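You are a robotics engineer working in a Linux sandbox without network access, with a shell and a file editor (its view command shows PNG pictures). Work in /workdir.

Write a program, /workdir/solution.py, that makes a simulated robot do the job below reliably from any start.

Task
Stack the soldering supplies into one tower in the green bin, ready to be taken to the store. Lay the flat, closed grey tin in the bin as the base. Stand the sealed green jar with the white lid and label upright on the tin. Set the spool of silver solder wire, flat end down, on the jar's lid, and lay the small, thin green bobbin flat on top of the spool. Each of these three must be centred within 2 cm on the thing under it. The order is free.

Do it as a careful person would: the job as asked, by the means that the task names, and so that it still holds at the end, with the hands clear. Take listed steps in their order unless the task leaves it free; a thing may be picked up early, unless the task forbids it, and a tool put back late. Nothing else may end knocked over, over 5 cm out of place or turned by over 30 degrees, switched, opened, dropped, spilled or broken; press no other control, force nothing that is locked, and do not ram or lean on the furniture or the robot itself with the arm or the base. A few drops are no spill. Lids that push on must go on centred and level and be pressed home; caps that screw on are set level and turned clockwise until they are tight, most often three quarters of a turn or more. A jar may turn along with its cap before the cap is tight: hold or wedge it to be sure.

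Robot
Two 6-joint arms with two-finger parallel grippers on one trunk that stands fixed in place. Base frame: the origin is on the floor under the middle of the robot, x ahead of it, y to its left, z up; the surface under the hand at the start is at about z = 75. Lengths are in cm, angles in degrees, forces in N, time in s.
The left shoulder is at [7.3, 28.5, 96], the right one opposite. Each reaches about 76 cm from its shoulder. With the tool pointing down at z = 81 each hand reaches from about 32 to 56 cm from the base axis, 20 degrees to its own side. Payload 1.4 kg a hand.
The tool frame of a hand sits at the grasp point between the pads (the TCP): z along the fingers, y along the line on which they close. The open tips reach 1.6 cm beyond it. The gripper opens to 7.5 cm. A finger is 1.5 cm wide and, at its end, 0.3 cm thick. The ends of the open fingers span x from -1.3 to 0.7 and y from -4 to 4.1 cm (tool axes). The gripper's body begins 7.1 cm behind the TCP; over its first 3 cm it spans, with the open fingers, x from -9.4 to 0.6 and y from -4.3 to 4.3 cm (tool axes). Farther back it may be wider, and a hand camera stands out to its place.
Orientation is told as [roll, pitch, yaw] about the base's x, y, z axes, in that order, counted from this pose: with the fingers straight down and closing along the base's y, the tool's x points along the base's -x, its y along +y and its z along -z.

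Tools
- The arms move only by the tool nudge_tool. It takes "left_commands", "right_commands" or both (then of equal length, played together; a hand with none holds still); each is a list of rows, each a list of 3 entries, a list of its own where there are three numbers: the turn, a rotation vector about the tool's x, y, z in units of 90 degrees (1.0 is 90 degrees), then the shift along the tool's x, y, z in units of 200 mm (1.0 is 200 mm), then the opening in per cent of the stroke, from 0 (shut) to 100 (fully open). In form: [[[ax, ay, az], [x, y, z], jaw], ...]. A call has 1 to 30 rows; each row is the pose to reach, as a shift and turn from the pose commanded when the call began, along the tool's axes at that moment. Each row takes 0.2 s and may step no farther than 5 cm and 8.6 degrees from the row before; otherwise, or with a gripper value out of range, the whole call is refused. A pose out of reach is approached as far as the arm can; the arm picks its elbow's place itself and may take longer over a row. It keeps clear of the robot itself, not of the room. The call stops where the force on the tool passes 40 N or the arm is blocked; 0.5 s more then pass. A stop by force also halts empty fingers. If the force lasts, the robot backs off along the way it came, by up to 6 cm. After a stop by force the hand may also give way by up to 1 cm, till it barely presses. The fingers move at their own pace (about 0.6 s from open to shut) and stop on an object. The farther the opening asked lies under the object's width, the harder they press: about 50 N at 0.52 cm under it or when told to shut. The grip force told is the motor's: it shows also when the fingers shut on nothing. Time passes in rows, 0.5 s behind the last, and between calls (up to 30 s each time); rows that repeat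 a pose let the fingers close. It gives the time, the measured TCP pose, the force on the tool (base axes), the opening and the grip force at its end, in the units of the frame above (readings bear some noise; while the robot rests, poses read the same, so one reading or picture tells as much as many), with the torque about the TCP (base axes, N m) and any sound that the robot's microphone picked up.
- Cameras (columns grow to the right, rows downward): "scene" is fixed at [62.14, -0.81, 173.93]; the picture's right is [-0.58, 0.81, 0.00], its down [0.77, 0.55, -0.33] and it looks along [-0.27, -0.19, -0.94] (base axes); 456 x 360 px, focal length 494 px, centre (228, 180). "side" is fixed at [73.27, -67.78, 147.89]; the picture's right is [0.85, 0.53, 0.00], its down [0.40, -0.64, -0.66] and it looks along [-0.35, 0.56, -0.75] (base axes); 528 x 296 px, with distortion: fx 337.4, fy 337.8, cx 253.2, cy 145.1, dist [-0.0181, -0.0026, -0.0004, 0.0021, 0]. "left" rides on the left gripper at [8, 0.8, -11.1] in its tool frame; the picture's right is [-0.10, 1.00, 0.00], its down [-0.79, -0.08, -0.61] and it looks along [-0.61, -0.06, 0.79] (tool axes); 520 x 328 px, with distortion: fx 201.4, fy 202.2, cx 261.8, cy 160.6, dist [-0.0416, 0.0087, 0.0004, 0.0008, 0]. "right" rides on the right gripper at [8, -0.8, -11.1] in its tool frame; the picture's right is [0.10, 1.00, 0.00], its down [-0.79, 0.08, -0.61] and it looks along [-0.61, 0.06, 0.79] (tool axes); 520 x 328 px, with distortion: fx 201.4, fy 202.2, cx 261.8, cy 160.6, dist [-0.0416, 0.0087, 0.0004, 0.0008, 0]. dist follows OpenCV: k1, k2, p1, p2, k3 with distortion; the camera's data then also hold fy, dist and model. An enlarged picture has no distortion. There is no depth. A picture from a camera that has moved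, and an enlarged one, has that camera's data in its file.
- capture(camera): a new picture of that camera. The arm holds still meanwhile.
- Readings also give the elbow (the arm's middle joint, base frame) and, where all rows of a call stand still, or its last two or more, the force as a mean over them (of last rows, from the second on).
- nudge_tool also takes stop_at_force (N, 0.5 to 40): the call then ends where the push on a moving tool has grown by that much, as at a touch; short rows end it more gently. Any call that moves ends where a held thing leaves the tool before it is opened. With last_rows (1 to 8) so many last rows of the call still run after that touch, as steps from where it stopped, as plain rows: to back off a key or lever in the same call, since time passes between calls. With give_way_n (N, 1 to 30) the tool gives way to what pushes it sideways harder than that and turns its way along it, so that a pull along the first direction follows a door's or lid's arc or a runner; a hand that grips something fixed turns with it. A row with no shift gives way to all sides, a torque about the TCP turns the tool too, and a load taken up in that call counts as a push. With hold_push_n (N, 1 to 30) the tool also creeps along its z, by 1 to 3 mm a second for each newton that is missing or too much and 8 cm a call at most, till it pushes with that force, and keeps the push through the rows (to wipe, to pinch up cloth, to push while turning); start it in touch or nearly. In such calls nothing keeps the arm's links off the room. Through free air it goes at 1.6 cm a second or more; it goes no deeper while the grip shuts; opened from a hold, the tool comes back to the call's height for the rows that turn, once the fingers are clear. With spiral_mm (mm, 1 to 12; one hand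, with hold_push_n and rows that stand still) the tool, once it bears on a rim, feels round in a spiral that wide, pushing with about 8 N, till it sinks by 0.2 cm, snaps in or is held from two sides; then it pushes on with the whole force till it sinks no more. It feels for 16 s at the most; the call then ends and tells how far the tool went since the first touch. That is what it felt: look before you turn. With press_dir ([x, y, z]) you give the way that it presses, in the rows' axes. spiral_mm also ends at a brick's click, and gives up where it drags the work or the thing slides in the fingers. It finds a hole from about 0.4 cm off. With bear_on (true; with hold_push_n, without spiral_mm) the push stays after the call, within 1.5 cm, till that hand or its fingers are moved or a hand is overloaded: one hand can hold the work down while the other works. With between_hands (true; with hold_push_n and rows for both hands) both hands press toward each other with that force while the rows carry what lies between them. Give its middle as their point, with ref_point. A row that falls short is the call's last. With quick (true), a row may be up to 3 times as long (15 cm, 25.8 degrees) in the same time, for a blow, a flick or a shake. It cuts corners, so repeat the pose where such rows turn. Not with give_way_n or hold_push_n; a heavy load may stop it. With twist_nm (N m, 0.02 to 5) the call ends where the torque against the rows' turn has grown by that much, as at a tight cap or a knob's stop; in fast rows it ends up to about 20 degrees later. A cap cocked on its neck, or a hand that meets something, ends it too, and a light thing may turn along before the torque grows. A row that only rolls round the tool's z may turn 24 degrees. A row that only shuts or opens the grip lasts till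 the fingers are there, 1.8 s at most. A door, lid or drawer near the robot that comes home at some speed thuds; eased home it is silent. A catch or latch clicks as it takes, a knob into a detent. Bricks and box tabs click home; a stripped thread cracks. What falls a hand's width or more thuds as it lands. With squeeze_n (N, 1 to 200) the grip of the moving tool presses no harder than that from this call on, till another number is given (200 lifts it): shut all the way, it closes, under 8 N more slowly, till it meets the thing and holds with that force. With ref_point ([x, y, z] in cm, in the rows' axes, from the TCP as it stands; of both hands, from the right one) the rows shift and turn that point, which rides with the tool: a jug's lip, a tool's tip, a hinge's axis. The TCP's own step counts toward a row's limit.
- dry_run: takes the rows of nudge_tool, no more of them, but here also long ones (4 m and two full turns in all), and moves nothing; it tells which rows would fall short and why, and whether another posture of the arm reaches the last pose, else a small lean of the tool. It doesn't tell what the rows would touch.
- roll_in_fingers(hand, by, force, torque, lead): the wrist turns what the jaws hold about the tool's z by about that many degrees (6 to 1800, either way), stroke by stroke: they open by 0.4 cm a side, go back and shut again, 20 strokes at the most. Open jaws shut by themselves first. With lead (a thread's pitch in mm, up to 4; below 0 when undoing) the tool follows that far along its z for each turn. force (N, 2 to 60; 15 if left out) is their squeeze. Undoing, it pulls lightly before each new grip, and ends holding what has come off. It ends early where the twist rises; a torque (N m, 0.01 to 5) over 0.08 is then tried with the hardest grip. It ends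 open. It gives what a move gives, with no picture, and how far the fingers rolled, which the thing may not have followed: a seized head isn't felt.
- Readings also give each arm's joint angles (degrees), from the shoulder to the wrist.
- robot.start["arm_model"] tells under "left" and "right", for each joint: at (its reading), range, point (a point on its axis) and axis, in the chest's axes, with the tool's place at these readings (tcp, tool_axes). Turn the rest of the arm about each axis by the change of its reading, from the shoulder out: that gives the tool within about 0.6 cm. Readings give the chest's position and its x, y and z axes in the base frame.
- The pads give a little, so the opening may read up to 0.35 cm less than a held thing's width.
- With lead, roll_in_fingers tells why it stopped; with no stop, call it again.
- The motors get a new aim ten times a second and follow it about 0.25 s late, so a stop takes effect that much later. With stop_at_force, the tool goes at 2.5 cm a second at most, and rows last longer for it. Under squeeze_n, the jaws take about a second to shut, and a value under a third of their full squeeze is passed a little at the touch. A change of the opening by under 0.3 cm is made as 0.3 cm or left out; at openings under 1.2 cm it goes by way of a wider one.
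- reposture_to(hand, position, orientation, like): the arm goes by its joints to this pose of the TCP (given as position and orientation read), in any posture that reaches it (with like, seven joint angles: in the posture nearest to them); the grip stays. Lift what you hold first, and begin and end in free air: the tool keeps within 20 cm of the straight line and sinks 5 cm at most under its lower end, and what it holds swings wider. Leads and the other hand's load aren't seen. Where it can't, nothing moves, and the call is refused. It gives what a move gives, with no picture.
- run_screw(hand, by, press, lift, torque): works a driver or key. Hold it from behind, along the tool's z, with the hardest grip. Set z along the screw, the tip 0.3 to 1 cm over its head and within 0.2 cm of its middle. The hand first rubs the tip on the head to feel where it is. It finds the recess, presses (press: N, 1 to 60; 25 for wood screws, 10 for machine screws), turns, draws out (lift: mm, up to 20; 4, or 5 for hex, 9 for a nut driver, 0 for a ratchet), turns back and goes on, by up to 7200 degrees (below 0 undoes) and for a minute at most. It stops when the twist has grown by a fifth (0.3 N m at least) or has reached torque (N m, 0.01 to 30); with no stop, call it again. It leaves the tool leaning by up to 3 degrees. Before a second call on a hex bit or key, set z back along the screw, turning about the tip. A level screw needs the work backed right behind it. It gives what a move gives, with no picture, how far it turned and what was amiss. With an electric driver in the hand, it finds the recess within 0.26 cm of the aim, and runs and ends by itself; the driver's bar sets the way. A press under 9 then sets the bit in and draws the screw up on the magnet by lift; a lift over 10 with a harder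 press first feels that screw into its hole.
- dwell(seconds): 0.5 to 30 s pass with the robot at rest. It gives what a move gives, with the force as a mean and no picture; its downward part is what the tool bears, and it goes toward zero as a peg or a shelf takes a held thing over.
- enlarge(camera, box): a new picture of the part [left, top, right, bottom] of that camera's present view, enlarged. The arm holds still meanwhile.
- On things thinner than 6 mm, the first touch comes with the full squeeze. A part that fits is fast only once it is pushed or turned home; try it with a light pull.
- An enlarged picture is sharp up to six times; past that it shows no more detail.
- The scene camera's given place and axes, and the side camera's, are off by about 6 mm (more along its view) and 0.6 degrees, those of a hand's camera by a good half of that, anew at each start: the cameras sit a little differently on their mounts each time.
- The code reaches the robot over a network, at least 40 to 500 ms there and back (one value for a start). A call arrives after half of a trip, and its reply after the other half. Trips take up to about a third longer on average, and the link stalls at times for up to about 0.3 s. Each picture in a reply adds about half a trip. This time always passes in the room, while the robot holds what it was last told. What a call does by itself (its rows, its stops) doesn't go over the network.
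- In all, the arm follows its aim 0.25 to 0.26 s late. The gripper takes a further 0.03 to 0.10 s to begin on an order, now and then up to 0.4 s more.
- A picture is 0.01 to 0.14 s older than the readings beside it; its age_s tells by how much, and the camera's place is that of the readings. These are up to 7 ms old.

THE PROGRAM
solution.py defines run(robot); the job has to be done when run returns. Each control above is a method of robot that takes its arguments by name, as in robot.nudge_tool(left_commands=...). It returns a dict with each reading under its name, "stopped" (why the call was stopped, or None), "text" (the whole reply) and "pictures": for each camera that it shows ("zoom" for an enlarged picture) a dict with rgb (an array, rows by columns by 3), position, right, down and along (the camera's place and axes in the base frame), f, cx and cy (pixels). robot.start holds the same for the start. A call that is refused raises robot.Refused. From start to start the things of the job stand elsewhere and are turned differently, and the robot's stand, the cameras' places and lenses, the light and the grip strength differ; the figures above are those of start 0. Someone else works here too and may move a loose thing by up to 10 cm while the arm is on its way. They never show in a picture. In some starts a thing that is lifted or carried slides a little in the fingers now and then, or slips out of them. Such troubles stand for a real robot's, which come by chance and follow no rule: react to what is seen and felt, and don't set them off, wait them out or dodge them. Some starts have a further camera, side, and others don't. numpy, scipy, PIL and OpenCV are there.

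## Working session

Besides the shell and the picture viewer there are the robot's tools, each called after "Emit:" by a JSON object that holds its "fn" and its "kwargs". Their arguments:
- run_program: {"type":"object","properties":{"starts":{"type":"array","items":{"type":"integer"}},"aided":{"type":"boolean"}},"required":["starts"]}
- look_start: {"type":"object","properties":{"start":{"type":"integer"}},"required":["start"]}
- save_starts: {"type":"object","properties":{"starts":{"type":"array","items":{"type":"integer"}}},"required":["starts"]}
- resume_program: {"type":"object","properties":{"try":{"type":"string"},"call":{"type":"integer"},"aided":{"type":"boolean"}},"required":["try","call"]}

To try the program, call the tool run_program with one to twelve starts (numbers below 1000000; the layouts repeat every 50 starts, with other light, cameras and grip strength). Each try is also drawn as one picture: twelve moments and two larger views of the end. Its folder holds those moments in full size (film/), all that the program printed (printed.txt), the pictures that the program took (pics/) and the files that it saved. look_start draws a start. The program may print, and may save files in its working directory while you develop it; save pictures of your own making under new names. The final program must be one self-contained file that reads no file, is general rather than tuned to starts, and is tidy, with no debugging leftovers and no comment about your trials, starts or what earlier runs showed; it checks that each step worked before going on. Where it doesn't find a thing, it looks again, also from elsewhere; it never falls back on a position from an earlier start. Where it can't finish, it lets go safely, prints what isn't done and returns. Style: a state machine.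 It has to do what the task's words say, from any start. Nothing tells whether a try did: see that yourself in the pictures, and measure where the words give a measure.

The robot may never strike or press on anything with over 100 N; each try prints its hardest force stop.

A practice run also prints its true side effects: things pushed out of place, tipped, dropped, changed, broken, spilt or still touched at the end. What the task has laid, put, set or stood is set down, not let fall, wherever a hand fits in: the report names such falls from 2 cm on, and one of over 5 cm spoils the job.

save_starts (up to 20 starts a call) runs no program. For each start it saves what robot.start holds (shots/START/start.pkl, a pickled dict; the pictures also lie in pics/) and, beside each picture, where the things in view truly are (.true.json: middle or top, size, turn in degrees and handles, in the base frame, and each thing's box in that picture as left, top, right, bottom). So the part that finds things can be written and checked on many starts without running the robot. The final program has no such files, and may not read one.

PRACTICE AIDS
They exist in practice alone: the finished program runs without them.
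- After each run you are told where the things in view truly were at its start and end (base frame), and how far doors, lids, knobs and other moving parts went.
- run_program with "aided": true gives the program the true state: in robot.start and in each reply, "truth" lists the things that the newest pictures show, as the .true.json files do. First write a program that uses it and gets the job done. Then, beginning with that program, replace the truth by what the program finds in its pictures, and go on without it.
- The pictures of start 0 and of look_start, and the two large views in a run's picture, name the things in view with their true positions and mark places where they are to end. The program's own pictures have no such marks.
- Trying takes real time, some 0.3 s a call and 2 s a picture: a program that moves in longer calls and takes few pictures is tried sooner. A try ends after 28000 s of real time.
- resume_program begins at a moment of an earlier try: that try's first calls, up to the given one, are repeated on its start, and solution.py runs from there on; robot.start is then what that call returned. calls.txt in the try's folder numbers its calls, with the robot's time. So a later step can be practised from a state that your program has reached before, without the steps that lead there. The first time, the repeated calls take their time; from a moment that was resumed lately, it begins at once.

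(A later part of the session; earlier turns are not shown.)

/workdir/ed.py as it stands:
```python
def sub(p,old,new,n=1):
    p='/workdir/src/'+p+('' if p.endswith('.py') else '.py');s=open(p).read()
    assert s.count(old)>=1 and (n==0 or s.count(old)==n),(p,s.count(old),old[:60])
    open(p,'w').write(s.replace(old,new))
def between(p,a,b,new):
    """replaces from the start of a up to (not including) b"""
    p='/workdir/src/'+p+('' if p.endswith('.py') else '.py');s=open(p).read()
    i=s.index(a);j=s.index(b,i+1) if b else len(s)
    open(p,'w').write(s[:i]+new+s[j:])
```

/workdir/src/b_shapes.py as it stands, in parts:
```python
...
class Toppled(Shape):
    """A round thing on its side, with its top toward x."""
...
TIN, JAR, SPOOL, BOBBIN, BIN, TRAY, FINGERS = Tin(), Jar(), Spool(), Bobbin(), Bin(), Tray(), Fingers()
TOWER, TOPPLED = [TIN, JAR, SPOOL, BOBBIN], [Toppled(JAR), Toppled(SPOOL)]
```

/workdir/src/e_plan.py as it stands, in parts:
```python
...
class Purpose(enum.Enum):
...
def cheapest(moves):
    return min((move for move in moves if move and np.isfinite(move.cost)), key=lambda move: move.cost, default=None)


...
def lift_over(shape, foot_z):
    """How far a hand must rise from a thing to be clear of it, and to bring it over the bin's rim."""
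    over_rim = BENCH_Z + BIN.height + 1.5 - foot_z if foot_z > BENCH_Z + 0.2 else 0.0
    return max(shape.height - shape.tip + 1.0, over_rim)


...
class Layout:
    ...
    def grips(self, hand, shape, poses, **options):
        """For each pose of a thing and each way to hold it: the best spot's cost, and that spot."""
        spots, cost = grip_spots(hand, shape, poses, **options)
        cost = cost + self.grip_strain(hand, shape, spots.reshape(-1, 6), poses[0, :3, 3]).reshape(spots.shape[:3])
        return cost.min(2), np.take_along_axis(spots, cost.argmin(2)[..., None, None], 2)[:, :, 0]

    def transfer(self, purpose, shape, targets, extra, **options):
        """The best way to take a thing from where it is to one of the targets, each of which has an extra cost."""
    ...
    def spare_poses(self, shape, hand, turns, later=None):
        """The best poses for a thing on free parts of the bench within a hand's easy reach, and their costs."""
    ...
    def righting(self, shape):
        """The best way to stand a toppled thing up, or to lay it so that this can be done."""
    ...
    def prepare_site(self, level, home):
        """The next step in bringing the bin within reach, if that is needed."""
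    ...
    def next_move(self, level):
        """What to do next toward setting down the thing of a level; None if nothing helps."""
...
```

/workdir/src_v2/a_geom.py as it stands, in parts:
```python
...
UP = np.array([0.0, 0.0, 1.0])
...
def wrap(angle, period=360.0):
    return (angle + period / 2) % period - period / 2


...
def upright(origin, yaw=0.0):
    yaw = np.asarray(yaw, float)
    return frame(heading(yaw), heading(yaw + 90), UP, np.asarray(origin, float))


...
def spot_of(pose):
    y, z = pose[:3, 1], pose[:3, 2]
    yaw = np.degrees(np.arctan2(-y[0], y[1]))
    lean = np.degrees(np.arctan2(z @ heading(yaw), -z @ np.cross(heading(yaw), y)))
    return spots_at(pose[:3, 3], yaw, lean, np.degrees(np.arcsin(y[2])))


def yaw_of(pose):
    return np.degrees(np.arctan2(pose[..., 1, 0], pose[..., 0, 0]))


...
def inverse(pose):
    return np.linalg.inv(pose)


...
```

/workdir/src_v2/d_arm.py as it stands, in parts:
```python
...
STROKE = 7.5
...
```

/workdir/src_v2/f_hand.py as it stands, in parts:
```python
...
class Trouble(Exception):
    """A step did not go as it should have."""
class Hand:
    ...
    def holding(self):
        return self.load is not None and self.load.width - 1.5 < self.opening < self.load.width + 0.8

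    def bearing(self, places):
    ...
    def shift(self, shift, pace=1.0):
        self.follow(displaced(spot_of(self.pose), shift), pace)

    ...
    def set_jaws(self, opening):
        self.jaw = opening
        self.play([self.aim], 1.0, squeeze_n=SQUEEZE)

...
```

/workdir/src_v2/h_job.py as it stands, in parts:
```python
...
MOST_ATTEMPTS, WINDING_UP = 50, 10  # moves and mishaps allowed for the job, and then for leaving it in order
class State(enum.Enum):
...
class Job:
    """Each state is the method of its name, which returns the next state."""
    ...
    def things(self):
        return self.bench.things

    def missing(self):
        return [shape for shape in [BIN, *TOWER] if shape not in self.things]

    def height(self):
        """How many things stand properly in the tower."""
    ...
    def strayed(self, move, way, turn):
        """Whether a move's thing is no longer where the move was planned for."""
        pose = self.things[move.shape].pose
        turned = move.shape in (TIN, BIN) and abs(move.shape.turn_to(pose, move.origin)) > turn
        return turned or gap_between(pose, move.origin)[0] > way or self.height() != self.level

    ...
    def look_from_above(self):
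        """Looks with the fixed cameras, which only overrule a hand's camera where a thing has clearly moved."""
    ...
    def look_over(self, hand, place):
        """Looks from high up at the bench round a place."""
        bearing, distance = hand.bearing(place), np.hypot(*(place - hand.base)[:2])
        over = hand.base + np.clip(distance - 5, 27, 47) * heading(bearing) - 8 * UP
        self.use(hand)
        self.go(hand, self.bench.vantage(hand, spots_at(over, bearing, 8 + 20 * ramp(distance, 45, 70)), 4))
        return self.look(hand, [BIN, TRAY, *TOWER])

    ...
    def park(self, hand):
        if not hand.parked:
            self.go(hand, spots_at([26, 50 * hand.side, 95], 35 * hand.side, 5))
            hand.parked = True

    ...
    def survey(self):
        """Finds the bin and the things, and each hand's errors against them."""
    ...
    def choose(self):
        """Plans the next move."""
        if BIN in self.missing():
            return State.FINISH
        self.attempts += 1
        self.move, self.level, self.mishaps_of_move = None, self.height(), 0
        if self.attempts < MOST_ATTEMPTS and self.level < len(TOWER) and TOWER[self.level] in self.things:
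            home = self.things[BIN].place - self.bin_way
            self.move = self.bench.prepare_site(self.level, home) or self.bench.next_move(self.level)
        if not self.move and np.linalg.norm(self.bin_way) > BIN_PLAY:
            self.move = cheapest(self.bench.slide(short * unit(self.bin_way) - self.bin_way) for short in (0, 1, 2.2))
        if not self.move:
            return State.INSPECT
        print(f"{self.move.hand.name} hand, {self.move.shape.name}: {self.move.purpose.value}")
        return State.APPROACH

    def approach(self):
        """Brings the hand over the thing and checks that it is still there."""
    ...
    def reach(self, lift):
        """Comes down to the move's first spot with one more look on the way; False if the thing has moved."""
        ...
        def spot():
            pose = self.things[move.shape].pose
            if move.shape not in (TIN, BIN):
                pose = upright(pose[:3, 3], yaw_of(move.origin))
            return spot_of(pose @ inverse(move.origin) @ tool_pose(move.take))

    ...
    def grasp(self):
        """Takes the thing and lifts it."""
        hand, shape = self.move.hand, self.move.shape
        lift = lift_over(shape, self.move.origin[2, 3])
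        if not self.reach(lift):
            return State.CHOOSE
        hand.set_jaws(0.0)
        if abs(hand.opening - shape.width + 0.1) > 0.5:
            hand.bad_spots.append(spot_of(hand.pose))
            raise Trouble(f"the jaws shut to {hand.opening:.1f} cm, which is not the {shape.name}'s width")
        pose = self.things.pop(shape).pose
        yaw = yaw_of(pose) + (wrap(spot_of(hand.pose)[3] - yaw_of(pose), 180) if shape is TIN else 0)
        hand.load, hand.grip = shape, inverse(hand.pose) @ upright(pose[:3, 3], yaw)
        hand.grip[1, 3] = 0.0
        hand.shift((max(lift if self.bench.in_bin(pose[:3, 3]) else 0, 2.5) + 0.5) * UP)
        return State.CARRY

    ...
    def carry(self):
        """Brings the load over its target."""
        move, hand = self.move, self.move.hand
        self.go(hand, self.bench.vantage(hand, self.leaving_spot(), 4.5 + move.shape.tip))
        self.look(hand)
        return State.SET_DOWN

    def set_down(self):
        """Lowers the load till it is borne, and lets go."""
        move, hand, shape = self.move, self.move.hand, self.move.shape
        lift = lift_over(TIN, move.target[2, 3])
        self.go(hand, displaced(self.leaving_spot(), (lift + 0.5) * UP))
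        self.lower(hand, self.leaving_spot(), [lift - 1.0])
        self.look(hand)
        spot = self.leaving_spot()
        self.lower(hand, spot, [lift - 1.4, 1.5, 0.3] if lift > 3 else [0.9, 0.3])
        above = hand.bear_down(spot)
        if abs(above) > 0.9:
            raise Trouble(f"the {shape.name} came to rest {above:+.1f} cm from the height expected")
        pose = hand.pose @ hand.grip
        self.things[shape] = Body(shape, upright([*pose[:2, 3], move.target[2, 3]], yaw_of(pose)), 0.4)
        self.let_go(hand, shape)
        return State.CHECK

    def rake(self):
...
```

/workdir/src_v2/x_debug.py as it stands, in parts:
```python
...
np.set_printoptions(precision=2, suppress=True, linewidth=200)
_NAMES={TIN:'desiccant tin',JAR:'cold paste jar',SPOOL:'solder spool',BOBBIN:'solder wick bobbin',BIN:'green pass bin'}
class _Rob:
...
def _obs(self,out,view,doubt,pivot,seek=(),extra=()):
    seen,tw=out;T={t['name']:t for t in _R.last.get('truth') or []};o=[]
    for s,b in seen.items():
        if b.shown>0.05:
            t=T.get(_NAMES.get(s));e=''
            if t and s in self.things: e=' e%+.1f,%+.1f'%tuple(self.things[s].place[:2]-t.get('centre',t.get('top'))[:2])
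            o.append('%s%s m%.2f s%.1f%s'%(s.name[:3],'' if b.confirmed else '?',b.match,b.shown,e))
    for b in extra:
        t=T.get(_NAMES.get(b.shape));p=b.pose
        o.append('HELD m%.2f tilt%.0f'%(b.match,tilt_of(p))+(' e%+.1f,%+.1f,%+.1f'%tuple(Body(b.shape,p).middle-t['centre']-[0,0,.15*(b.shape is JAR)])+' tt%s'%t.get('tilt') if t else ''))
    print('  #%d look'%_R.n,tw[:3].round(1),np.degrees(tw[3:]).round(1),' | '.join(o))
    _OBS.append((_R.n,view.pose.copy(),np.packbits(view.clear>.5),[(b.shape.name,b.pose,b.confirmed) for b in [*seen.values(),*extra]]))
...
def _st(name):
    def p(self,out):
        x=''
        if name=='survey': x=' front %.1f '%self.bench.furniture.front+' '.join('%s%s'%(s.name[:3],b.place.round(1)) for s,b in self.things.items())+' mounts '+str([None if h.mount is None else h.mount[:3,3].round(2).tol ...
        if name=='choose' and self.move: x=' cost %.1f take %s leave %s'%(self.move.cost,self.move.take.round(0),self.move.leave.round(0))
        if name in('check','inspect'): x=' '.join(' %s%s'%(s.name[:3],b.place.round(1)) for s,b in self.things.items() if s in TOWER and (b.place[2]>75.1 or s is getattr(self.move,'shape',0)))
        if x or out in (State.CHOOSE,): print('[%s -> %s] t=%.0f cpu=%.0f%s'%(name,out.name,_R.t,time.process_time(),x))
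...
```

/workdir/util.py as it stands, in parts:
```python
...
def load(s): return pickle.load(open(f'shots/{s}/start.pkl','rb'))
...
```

```bash
cd /workdir && cat t_slip.py; python3 t_slip.py 2>&1 | cut -c1-220; ls runs/018_start41; cat t_right.py; cat sm.sh
```

```text
"""all slip-outs: where the thing was and where it ended"""
import pickle,glob,sys,numpy as np
for d in sorted(glob.glob('runs/0[1-9]*')):
    if d<'runs/%s'%(sys.argv[1] if sys.argv[1:] else '011'): continue
    if 'left the' not in open(d+'/printed.txt').read(): continue
    log,_=pickle.load(open(d+'/log.pkl','rb'))
    for i,(k,kw,o) in enumerate(log):
        if k=='nudge_tool' and o['stopped'] and 'left the tool' in o['stopped']:
            h='left' if 'left_commands' in kw else 'right';w=log[i-1][2].get(h+'_width') or log[i-2][2].get(h+'_width')
            j=i
            while not (log[j][0]=='nudge_tool' and log[j][1].get(h+'_commands',[[0,0,0]])[0][2]>0): j-=1
            n={6.1:'cold paste jar',5.8:'solder spool',5.4:'desiccant tin',4.3:'solder wick bobbin'}.get(round(w,1),'?')
            f=lambda o:[(t['centre'],t['tilt']) for t in o.get('truth') or [] if t['name']==n]
            print(d[5:],i,n[-5:],'calls since grip',i-j-1,'t %.1f'%(o['t']-log[j+1][2]['t']),o['stopped'][11:17],'/',len(kw[h+'_commands']),'hand',log[i-1][2].get(h+'_position'),o[h+'_position'],'F',log[j+1][2][h+'_finger_force'],f(log[i-1][2]),f(o),f(log[i+1][2]))
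011_start1 57 t tin calls since grip 2 t 5.1 row 6  / 19 hand [33.3, -1.39, 79.81] [37.33, -2.13, 85.18] F 34.6 [([33.6, -2.2, 78.5], 0)] [([36.0, -2.0, 75.7], 0)] [([36.0, -2.0, 75.7], 0)]
011_start1 280 spool calls since grip 1 t 3.1 row 10 / 10 hand [58.23, 4.98, 86.01] [59.25, 4.56, 92.1] F 34.7 [([58.2, 5.4, 85.1], 0)] [([57.7, 5.7, 85.1], 0)] [([57.7, 5.7, 85.1], 0)]
011_start2 21 t tin calls since grip 1 t 2.4 row 7  / 7 hand [53.65, -36.87, 76.85] [53.82, -36.8, 79.75] F 36.7 [([53.3, -36.4, 75.7], 0)] [([53.2, -36.4, 75.7], 0)] [([53.2, -36.4, 75.7], 0)]
011_start2 40 t tin calls since grip 2 t 5.0 row 6  / 20 hand [52.92, -36.97, 79.78] [47.69, -36.06, 85.59] F 35.2 [([53.0, -36.4, 78.4], 0)] [([50.3, -35.6, 75.7], 0)] [([50.3, -35.6, 75.7], 0)]
014_start56 65 e jar calls since grip 1 t 3.1 row 7  / 7 hand [36.71, 15.01, 78.26] [38.19, 14.17, 82.7] F 32.7 [([37.0, 15.3, 78.0], 0)] [([36.7, 15.3, 78.0], 0)] [([36.7, 15.3, 78.0], 0)]
014_start57 20 t tin calls since grip 2 t 5.7 row 8  / 15 hand [52.3, -15.82, 79.66] [48.88, -6.5, 86.36] F 35.6 [([52.0, -16.1, 78.3], 1)] [([50.1, -9.2, 75.7], 0)] [([50.1, -9.2, 75.7], 0)]
014_start59 66 e jar calls since grip 2 t 4.8 row 5  / 14 hand [40.65, 7.65, 80.87] [42.29, 6.72, 88.57] F 33.5 [([40.5, 8.0, 80.6], 0)] [([40.4, 7.6, 78.0], 0)] [([40.4, 7.6, 78.0], 0)]
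014_start60 65 spool calls since grip 1 t 3.2 row 9  / 9 hand [36.72, 9.59, 77.63] [37.48, 10.47, 82.01] F 35.0 [([36.3, 10.0, 77.0], 0)] [([36.4, 10.0, 77.0], 0)] [([36.4, 10.0, 77.0], 0)]
014_start60 83 spool calls since grip 1 t 2.9 row 7  / 7 hand [36.14, 9.38, 78.06] [37.18, 8.83, 81.8] F 34.5 [([36.4, 10.1, 77.0], 0)] [([36.6, 9.9, 77.0], 0)] [([36.6, 9.9, 77.0], 0)]
014_start60 102 spool calls since grip 2 t 5.4 row 9  / 16 hand [36.4, 9.26, 80.78] [43.67, 6.28, 88.66] F 35.2 [([36.5, 9.9, 79.8], 0)] [([41.0, 3.7, 77.0], 0)] [([41.0, 3.7, 77.0], 0)]
014_start63 19 ? calls since grip 1 t 3.3 row 10 / 10 hand [52.39, -2.1, 78.18] [53.74, -1.22, 83.57] F 34.8 [] [] []
014_start63 103 t tin calls since grip 1 t 2.9 row 7  / 7 hand [65.82, -17.89, 76.8] [66.1, -17.87, 79.83] F 33.6 [([65.9, -17.6, 75.7], 0)] [([65.6, -17.7, 75.7], 0)] [([65.6, -17.7, 75.7], 0)]
014_start63 168 spool calls since grip 1 t 2.8 row 7  / 7 hand [44.2, 19.61, 78.08] [45.23, 19.3, 81.65] F 34.5 [([44.2, 19.9, 77.0], 0)] [([44.1, 19.8, 77.0], 0)] [([44.1, 19.8, 77.0], 0)]
017_start28 67 e jar calls since grip 1 t 2.7 row 8  / 8 hand [31.9, 15.96, 78.41] [33.25, 15.27, 82.31] F 34.0 [([32.0, 16.7, 78.0], 0)] [([31.9, 16.7, 78.0], 0)] [([31.9, 16.7, 78.0], 0)]
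018_start34 105 spool calls since grip 1 t 2.4 row 6  / 6 hand [34.75, 24.47, 78.01] [35.73, 24.37, 81.71] F 34.8 [([34.9, 24.7, 77.0], 0)] [([35.1, 24.7, 77.0], 0)] [([35.1, 24.7, 77.0], 0)]
018_start36 73 spool calls since grip 2 t 4.3 row 5  / 13 hand [31.28, 27.28, 80.48] [36.87, 27.13, 86.18] F 33.0 [([31.4, 27.5, 80.0], 0)] [([31.6, 28.7, 77.0], 0)] [([31.6, 28.7, 77.0], 0)]
018_start41 45 ? calls since grip 2 t 5.0 row 6  / 15 hand [35.25, 2.45, 80.99] [37.28, 1.72, 88.33] F 37.4 [] [] []
018_start48 68 e jar calls since grip 2 t 4.8 row 6  / 14 hand [42.31, 8.25, 80.88] [44.59, 7.18, 89.57] F 40.4 [([41.9, 8.4, 80.6], 1)] [([36.9, 2.2, 78.1], 90)] [([36.9, 2.2, 78.1], 90)]
calls.txt
debug.txt
film
film.png
log.pkl
pics
printed.txt
solution.py
from t_plan import *
def one(s):
    rng=np.random.default_rng(s);L=layout(s%50);T=TOPPLED[s%3==2];p=L.things.pop(T.twin).place;L.things.pop(TIN)
    if T.twin is SPOOL: L.things.pop(JAR)
    while 1:
        pose=upright(p+[*rng.normal(0,6,2),0],rng.uniform(-180,180));room=L.room_round(T,pose[None])[0]
        if room>-.1 and pose[0,3]>L.furniture.front+2 and not L.in_bin(pose[:3,3]): break
    L.things[T]=Body(T,pose);o='%d %s %s %.0f room%.1f: '%(s,T.name[8:11],pose[:2,3].round(),yaw_of(pose),room)
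    for _ in range(4):
        t=time.time();m=L.righting(T)
        if not m: o+='FAIL';break
        sl=[L.without(T).slack(m.hand,x[None],7.5)[0] for x in (m.take,m.leave)]
        o+='%s %s c%.0f %s %s sl%.1f %.1f %.0fs| '%(m.purpose.name,m.hand.name[0],m.cost,m.take[3:5].round(),m.leave[[0,1,3,4]].round(),*sl,time.time()-t)
        if m.purpose is Purpose.RIGHT: break
        L=L.after(T,m.target)
    return o
if __name__=='__main__':
  import multiprocessing as mp
  for o in mp.Pool(2).imap(one,list(map(int,sys.argv[1:])) or range(40)): print(o.replace('. ',' ').replace('.]',']'),flush=True)
#!/bin/sh
# summary of runs: sm.sh 011 [start]
for d in runs/$1_start${2:-*}; do echo "== $d"; grep -vE "^  #|^\[(check|inspect)" $d/debug.txt | sed -E 's/ +/ /g; s/\. / /g; s/\.\]/]/g; s/\[choose -> APPROACH\] //; s/ cpu=[0-9]+//; s/ hand,//; s/set it on the tower/STACK/; s/put it down at a better place/RELAY/; s/push it to where it can be gripped/RAKE/; s/slide it along the bench/SLIDE/' | awk '/(STACK|RELAY|RAKE|SLIDE)$/{printf "%s ",$0;next}{print}' | cut -c1-${W:-210}; done
```

```bash
cd /workdir && cat > /tmp/e1.py <<'EOF'
from ed import *
sub('b_shapes','''TOWER, TOPPLED = [TIN, JAR, SPOOL, BOBBIN], [Toppled(JAR), Toppled(SPOOL)]
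''','''TOWER, TOPPLED = [TIN, JAR, SPOOL, BOBBIN], [Toppled(JAR), Toppled(SPOOL)]
LOOSE = TOWER + TOPPLED
''')
sub('f_hand','''        return self.load is not None and self.load.width - 1.5 < self.opening < self.load.width + 0.8
''','''        return self.load is not None and any(-1.5 < self.opening - width < 0.8 for width in self.load.widths)
''')
sub('h_job','''if shape not in self.things]

    def height''','''if shape not in self.things and shape.twin not in self.things]

    def height''')
sub('h_job','turned = move.shape in (TIN, BIN) and','turned = not move.shape.round and')
sub('h_job','if move.shape not in (TIN, BIN):','if move.shape.round:')
sub('h_job','''        if self.attempts < MOST_ATTEMPTS and self.level < len(TOWER) and TOWER[self.level] in self.things:
            home = self.things[BIN].place - self.bin_way
            self.move = self.bench.prepare_site(self.level, home) or self.bench.next_move(self.level)
''','''        if self.attempts < MOST_ATTEMPTS and self.level < len(TOWER):
            self.move = cheapest(self.bench.righting(shape) for shape in TOPPLED if shape in self.things)
            if not self.move and TOWER[self.level] in self.things:
                home = self.things[BIN].place - self.bin_way
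                self.move = self.bench.prepare_site(self.level, home) or self.bench.next_move(self.level)
''')
between('h_job','''        hand, shape = self.move.hand, self.move.shape
        lift = lift_over(shape, self.move.origin[2, 3])''','''        hand.shift((max(lift if''','''        move, hand, shape = self.move, self.move.hand, self.move.shape
        lift = lift_over(shape, move.origin[2, 3])
        if not self.reach(lift):
            return State.CHOOSE
        hand.set_jaws(0.0)
        if not any(-0.8 < hand.opening - width < 0.4 for width in shape.widths):
            hand.bad_spots.append(spot_of(hand.pose))
            raise Trouble(f"the jaws shut to {hand.opening:.1f} cm, which is not the {shape.name}'s width")
        pose = self.things.pop(shape).pose
        yaw = yaw_of(pose) + (0 if shape.round else wrap(spot_of(hand.pose)[3] - yaw_of(pose), 90))
        hand.load, hand.grip = shape, inverse(hand.pose) @ upright(pose[:3, 3], yaw)
        hand.grip[1, 3] = 0.0
        if move.purpose is Purpose.RIGHT:
            hand.load, hand.grip, move.shape = shape.twin, hand.grip @ shape.lie, shape.twin
''')
sub('x_debug',"BIN:'green pass bin'}","BIN:'green pass bin',JAR.twin:'cold paste jar',SPOOL.twin:'solder spool'}\n_N=lambda s:s.name[8:11].upper() if s in TOPPLED else s.name[:3]")
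sub('x_debug',"s.name[:3],'' if","_N(s),'' if")
sub('x_debug',"(s.name[:3],b.place","(_N(s),b.place",0)
EOF
PYTHONPATH=. python3 /tmp/e1.py
cat > src/x_exp6.py <<'EOF'
def _lay(j,shape,rng):
    """practice only: lays a round thing on its side at a random place and yaw"""
    B=j.bench;T=shape.twin
    def do(m,lay):
        j.move,j.level=m,j.height();h=m.hand
        if j.approach() is State.CHOOSE: return False
        m.purpose=Purpose.RELAY
        if j.grasp() is State.CHOOSE: return False
        if lay:
            g=h.grip;own=spot_of(inverse(g));g=g@upright([0,0,0],own[3]+(0 if own[4]>0 else 180))
            h.load,h.grip,m.shape=T,g@inverse(T.lie),T
        j.carry();j.set_down();h.jaw=STROKE;h.shift(5*UP);return True
    for _ in range(3):
        ms=[]
        for h in j.hands:
            poses,cost=B.spare_poses(shape,h,[-135,-90,90,135,180])
            ms.append(B.transfer(Purpose.RIGHT,shape,poses,cost+rng.uniform(0,3,len(cost))))
        m=cheapest(ms)
        if m and m.cost<25:
            print('LAY',m.cost,m.take,m.leave)
            if do(m,True): break
        else:
            print('RELAY first');ms=[]
            for h in j.hands:
                poses,cost=B.spare_poses(shape,h,[0]);on=B.grips(h,shape,poses,righting=True)[0].min(1)
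                ms.append(B.transfer(Purpose.RELAY,shape,poses,cost+on))
            do(cheapest(ms),False)
    ms=[]
    for h in j.hands:
        poses,cost=B.spare_poses(T,h,[rng.uniform(-180,180)])
        ms.append(B.transfer(Purpose.RELAY,T,poses,0.1*cost+rng.uniform(0,6,len(cost))))
    m=cheapest(ms)
    if m: print('TURN',m.cost,m.take,m.leave);do(m,False)
def run(robot):
    global _R
    _R=_Rob(robot);j=Job(_R);rng=np.random.default_rng(int(abs(robot.start['left_position'][0])*100))
    try:
      with open('debug.txt','w',buffering=1) as f,contextlib.redirect_stdout(f):
        j.survey()
        for s in (JAR,SPOOL):
            try: _lay(j,s,rng)
            except Exception: traceback.print_exc(file=f)
        print('LAID',_R.n,[(s.name,b.place,yaw_of(b.pose)) for s,b in j.things.items() if s in TOPPLED])
        for h in j.hands: j.park(h)
        j.look_from_above()
        for h in j.hands:
            for s in TOPPLED:
                if s in j.things:
                    for k in range(2): j.look_over(h,j.things[s].place+[*rng.normal(0,8*k,2),0])
    finally: pickle.dump((_R.log,_OBS),open('log.pkl','wb'))
EOF
./build.sh src/x_exp6.py; grep -n "seek\|TOWER" src/g_bench.py src/h_job.py | cut -c1-170
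```

```text
2179 solution.py
src/g_bench.py:43:        heights = [BENCH_Z + (BIN.floor if shape in TOWER and self.in_bin(place) else 0.0)]
src/g_bench.py:45:        return max(heights) if shape in TOWER else BENCH_Z
src/g_bench.py:52:            if shape in TOWER and self.in_bin(below.place):
src/g_bench.py:58:            taken = any(other.shape is not shape and other.shape in TOWER and shape in TOWER and other.match > 0.6
src/g_bench.py:65:    def sight(self, view, camera_doubt, pivot, seek, extra):
src/g_bench.py:74:        for shape in [BIN, TRAY, *TOWER]:
src/g_bench.py:79:            if (body and body.match > 0.72) or not (shape in seek or (body and body.shown > 0.4)):
src/g_bench.py:87:    def observe(self, view, camera_doubt, pivot, seek=(), riding=()):
src/g_bench.py:99:            seen = self.sight(view, (shift, min(turn, 1.5)), pivot, seek, riding)
src/h_job.py:60:        return [shape for shape in [BIN, *TOWER] if shape not in self.things and shape.twin not in self.things]
src/h_job.py:64:        for level, shape in enumerate(TOWER):
src/h_job.py:68:            off = np.hypot(*(place - self.things[TOWER[level - 1]].place)[:2]) if level else 0.0
src/h_job.py:71:        return len(TOWER)
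src/h_job.py:97:            seen, _ = self.bench.observe(view, FIXED_CAMERA_DOUBT, view.eye, [BIN, TRAY, *TOWER])
src/h_job.py:104:    def look(self, hand, seek=()):
src/h_job.py:113:        seen, twist = self.bench.observe(view, hand.doubt, hand.pose[:3, 3], seek, held)
src/h_job.py:124:        return self.look(hand, [BIN, TRAY, *TOWER])
src/h_job.py:187:        if self.attempts < MOST_ATTEMPTS and self.level < len(TOWER):
src/h_job.py:189:            if not self.move and TOWER[self.level] in self.things:
src/h_job.py:252:            targets = self.bench.targets(TOWER.index(move.shape))[0]
src/h_job.py:328:        top, confirmed = TOWER[self.level - 1], self.look_from_above()
src/h_job.py:347:            self.look(hand, [shape for shape in TOWER if shape is not hand.load])
src/h_job.py:366:        for shape in TOWER[self.height():]:
src/h_job.py:370:        if self.height() == len(TOWER):
```

Emit:
{"fn": "run_program", "kwargs": {"starts": [70,73,76,77,79,82], "aided": true}}

```text
start 70: the program ran to its end; ended at 193 s after 118 calls; force stops 0; side effects: paste cold1 tipped; picture: runs/019_start70/film.png
truly, at the start (base frame, cm): desiccant tin middle [49.4, -35.4, 75.7], turned 20.0 degrees; green pass bin 901 top [60.0, -13.5, 75.4], turned -86.0 degrees; cold paste jar middle [42.0, -15.5, 78.0], turned -30.0 degrees; solder spool middle [33.3, -4.9, 77.0], turned -162.0 degrees; solder wick bobbin middle [38.8, -23.9, 75.4], turned 3.0 degrees; lid middle [42.0, -15.5, 80.6], turned -30.0 degrees; small transformer middle [55.3, 18.1, 77.7], turned -88.0 degrees; green pass bin middle [60.0, -13.5, 78.0], turned -86.0 degrees; black antistatic tray middle [55.0, 21.5, 76.2], turned -83.0 degrees; small transformer middle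 [54.8, 25.0, 77.7], turned -79.0 degrees
truly, at the end (base frame, cm): desiccant tin middle [49.4, -35.4, 75.7], turned 20.0 degrees; green pass bin 901 top [60.0, -13.5, 75.4], turned -86.0 degrees; cold paste jar middle [34.8, 34.1, 78.1], turned 93.0 degrees; solder spool middle [37.5, 0.1, 78.0], turned -156.0 degrees; solder wick bobbin middle [38.8, -23.9, 75.4], turned 3.0 degrees; lid middle [37.4, 34.2, 78.1], turned 93.0 degrees; small transformer middle [55.3, 18.1, 77.7], turned -88.0 degrees; black antistatic tray middle [55.0, 21.5, 76.2], turned -83.0 degrees; green pass bin middle [60.0, -13.5, 78.0], turned -86.0 degrees; small transformer middle [54.8, 25.0, 77.7], turned -79.0 degrees
truly, parts that move: seventh assembly bench isolator dial turns from 0 (shut) to 90 (open) degrees: 90 at the start, 90 to 90 on the way, 90 at the end; seventh assembly bench lamp switch turns from 0 (shut) to 34 (open) degrees: -0 at the start, -0 to -0 on the way, -0 at the end

start 73: the program crashed; ended at 48 s after 21 calls; force stops 0; side effects: none; picture: runs/019_start73/film.png
truly, at the start (base frame, cm): desiccant tin middle [56.3, -16.8, 75.7], turned 25.0 degrees; green pass bin 901 top [55.0, -2.4, 75.4], turned -86.0 degrees; cold paste jar middle [37.0, -4.4, 78.0], turned -30.0 degrees; solder spool middle [41.3, 12.9, 77.0], turned 158.0 degrees; solder wick bobbin middle [44.3, -25.7, 75.4], turned -69.0 degrees; lid middle [37.0, -4.4, 80.6], turned -30.0 degrees; green pass bin middle [55.0, -2.4, 78.0], turned -86.0 degrees; small transformer middle [50.3, 29.2, 77.7], turned -88.0 degrees; black antistatic tray middle [50.0, 32.6, 76.2], turned -83.0 degrees; small transformer middle [49.8, 36.1, 77.7], turned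 -79.0 degrees
truly, at the end (base frame, cm): desiccant tin middle [56.3, -16.8, 75.7], turned 25.0 degrees; green pass bin 901 top [55.0, -2.4, 75.4], turned -86.0 degrees; cold paste jar middle [37.2, -4.4, 78.0], turned -29.0 degrees; solder spool middle [41.3, 12.9, 77.0], turned 158.0 degrees; solder wick bobbin middle [44.3, -25.7, 75.4], turned -69.0 degrees; small transformer middle [49.8, 36.1, 77.7], turned -79.0 degrees; pin headers box middle [50.0, -65.0, 78.0], turned -60.0 degrees; black antistatic tray middle [50.0, 32.6, 76.2], turned -83.0 degrees; small transformer middle [50.3, 29.2, 77.7], turned -88.0 degrees
Traceback (most recent call last):
  File "solution.py", line 2173, in run
    for h in j.hands: j.park(h)
                      ~~~~~~^^^
  File "solution.py", line 1840, in park
    self.go(hand, spots_at([26, 50 * hand.side, 95], 35 * hand.side, 5))
    ~~~~~~~^^^^^^^^^^^^^^^^^^^^^^^^^^^^^^^^^^^^^^^^^^^^^^^^^^^^^^^^^^^^^
  File "solution.py", line 1836, in go
    hand.follow(route, 2.0 if hand.load else 3.0)
    ~~~~~~~~~~~^^^^^^^^^^^^^^^^^^^^^^^^^^^^^^^^^^
  File "solution.py", line 2090, in g
    out=f(self,*a,**k);post(self,out,*a,**k);return out
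  File "solution.py", line 1491, in follow
    self.play([twisted(read, lead) for read, lead in zip(reads, self.leads(reads))], pace)
    ~~~~~~~~~^^^^^^^^^^^^^^^^^^^^^^^^^^^^^^^^^^^^^^^^^^^^^^^^^^^^^^^^^^^^^^^^^^^^^^^^^^^^^
  File "solution.py", line 1462, in play
    raise Trouble(f"the {self.load.name} has left the fingers")
<run_path>.Trouble: the jar has left the fingers

start 76: the program ran to its end; ended at 205 s after 119 calls; force stops 0; side effects: paste cold1 tipped; picture: runs/019_start76/film.png
truly, at the start (base frame, cm): desiccant tin middle [49.4, -11.7, 75.7], turned -40.0 degrees; green pass bin 901 top [55.0, 17.3, 75.4], turned -86.0 degrees; cold paste jar middle [37.0, 15.3, 78.0], turned -30.0 degrees; solder spool middle [36.6, 31.5, 77.0], turned 73.0 degrees; solder wick bobbin middle [37.1, -9.6, 75.4], turned -62.0 degrees; lid middle [37.0, 15.3, 80.6], turned -30.0 degrees; green pass bin middle [55.0, 17.3, 78.0], turned -86.0 degrees; small transformer middle [50.3, 48.9, 77.7], turned -88.0 degrees; black antistatic tray middle [50.0, 52.3, 76.2], turned -83.0 degrees; small transformer middle [49.8, 55.8, 77.7], turned -79.0 degrees; pin headers box middle [50.0, -65.0, 78.0], turned -60.0 degrees
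truly, at the end (base frame, cm): desiccant tin middle [49.4, -11.7, 75.7], turned -40.0 degrees; green pass bin 901 top [55.0, 17.3, 75.4], turned -86.0 degrees; cold paste jar middle [32.1, -2.6, 78.1], turned -53.0 degrees; solder spool middle [35.7, -27.8, 77.9], turned -43.0 degrees; solder wick bobbin middle [37.1, -9.6, 75.4], turned -62.0 degrees; small transformer middle [49.8, 55.8, 77.7], turned -79.0 degrees; small transformer middle [50.3, 48.9, 77.7], turned -88.0 degrees; black antistatic tray middle [50.0, 52.3, 76.2], turned -83.0 degrees; lid middle [30.0, -4.2, 78.1], turned -53.0 degrees; pin headers box middle [50.0, -65.0, 78.0], turned -60.0 degrees

start 77: the program ran to its end; ended at 212 s after 100 calls; force stops 0; side effects: paste cold1 tipped; picture: runs/019_start77/film.png
truly, at the start (base frame, cm): desiccant tin middle [48.8, -12.9, 75.7], turned -140.0 degrees; green pass bin 901 top [55.0, 9.8, 75.4], turned -86.0 degrees; cold paste jar middle [37.0, 7.8, 78.0], turned -30.0 degrees; solder spool middle [27.9, 17.3, 77.0], turned -114.0 degrees; solder wick bobbin middle [32.5, -18.1, 75.4], turned -21.0 degrees; lid middle [37.0, 7.8, 80.6], turned -30.0 degrees; green pass bin middle [55.0, 9.8, 78.0], turned -86.0 degrees; small transformer middle [50.3, 41.4, 77.7], turned -88.0 degrees; black antistatic tray middle [50.0, 44.8, 76.2], turned -83.0 degrees; small transformer middle [49.8, 48.3, 77.7], turned -79.0 degrees; pin headers box middle [50.0, -70.0, 78.0], turned -60.0 degrees
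truly, at the end (base frame, cm): desiccant tin middle [48.8, -12.9, 75.7], turned -140.0 degrees; green pass bin 901 top [55.0, 9.8, 75.4], turned -86.0 degrees; cold paste jar middle [34.2, -1.2, 78.1], turned 47.0 degrees; solder spool middle [48.6, -31.6, 78.0], turned 57.0 degrees; solder wick bobbin middle [32.5, -18.1, 75.4], turned -21.0 degrees; small transformer middle [49.8, 48.3, 77.7], turned -79.0 degrees; small transformer middle [50.3, 41.4, 77.7], turned -88.0 degrees; black antistatic tray middle [50.0, 44.8, 76.2], turned -83.0 degrees; pin headers box middle [50.0, -70.0, 78.0], turned -60.0 degrees; lid middle [32.3, 0.6, 78.1], turned 47.0 degrees

start 79: the program ran to its end; ended at 219 s after 119 calls; force stops 0; side effects: paste cold1 tipped; picture: runs/019_start79/film.png
truly, at the start (base frame, cm): desiccant tin middle [57.0, -19.0, 75.7], turned 26.0 degrees; green pass bin 901 top [67.2, 5.0, 75.4], turned -86.0 degrees; cold paste jar middle [49.2, 3.0, 78.0], turned -30.0 degrees; solder spool middle [50.2, 20.1, 77.0], turned -60.0 degrees; solder wick bobbin middle [39.7, -14.1, 75.4], turned -91.0 degrees; lid middle [49.2, 3.0, 80.6], turned -30.0 degrees; pin headers box middle [50.0, -70.0, 78.0], turned -60.0 degrees; green pass bin middle [67.2, 5.0, 78.0], turned -86.0 degrees; small transformer middle [62.5, 36.6, 77.7], turned -88.0 degrees
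truly, at the end (base frame, cm): desiccant tin middle [57.0, -19.0, 75.7], turned 26.0 degrees; green pass bin 901 top [67.2, 5.0, 75.4], turned -86.0 degrees; cold paste jar middle [40.7, 0.6, 78.1], turned 78.0 degrees; solder spool middle [43.5, 16.4, 78.0], turned -136.0 degrees; solder wick bobbin middle [39.7, -14.1, 75.4], turned -91.0 degrees; lid middle [38.2, 1.1, 78.1], turned 78.0 degrees; green pass bin middle [67.2, 5.0, 78.0], turned -86.0 degrees; small transformer middle [62.0, 43.5, 77.7], turned -79.0 degrees; black antistatic tray middle [62.2, 40.0, 76.2], turned -83.0 degrees; small transformer middle [62.5, 36.6, 77.7], turned -88.0 degrees

start 82: the program ran to its end; ended at 207 s after 118 calls; force stops 0; side effects: paste cold1 tipped; picture: runs/019_start82/film.png
truly, at the start (base frame, cm): desiccant tin middle [48.3, 1.0, 75.7], turned -119.0 degrees; green pass bin 901 top [55.0, 20.7, 75.4], turned -86.0 degrees; cold paste jar middle [37.0, 18.7, 78.0], turned -30.0 degrees; solder spool middle [29.0, 38.4, 77.0], turned -145.0 degrees; solder wick bobbin middle [31.1, -2.2, 75.4], turned -91.0 degrees; lid middle [37.0, 18.7, 80.6], turned -30.0 degrees; green pass bin middle [55.0, 20.7, 78.0], turned -86.0 degrees; small transformer middle [50.3, 52.3, 77.7], turned -88.0 degrees; pin headers box middle [50.0, -70.0, 78.0], turned -60.0 degrees; black antistatic tray middle [50.0, 55.7, 76.2], turned -83.0 degrees; small transformer middle [49.8, 59.2, 77.7], turned -79.0 degrees
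truly, at the end (base frame, cm): desiccant tin middle [48.3, 1.0, 75.7], turned -119.0 degrees; green pass bin 901 top [55.0, 20.7, 75.4], turned -86.0 degrees; cold paste jar middle [39.1, -13.9, 78.1], turned 75.0 degrees; solder spool middle [35.9, 15.4, 78.0], turned 139.0 degrees; solder wick bobbin middle [31.1, -2.2, 75.4], turned -91.0 degrees; small transformer middle [50.3, 52.3, 77.7], turned -88.0 degrees; small transformer middle [49.8, 59.2, 77.7], turned -79.0 degrees; black antistatic tray middle [50.0, 55.7, 76.2], turned -83.0 degrees; lid middle [41.6, -14.6, 78.1], turned 75.0 degrees; green pass bin middle [55.0, 20.7, 78.0], turned -86.0 degrees
```

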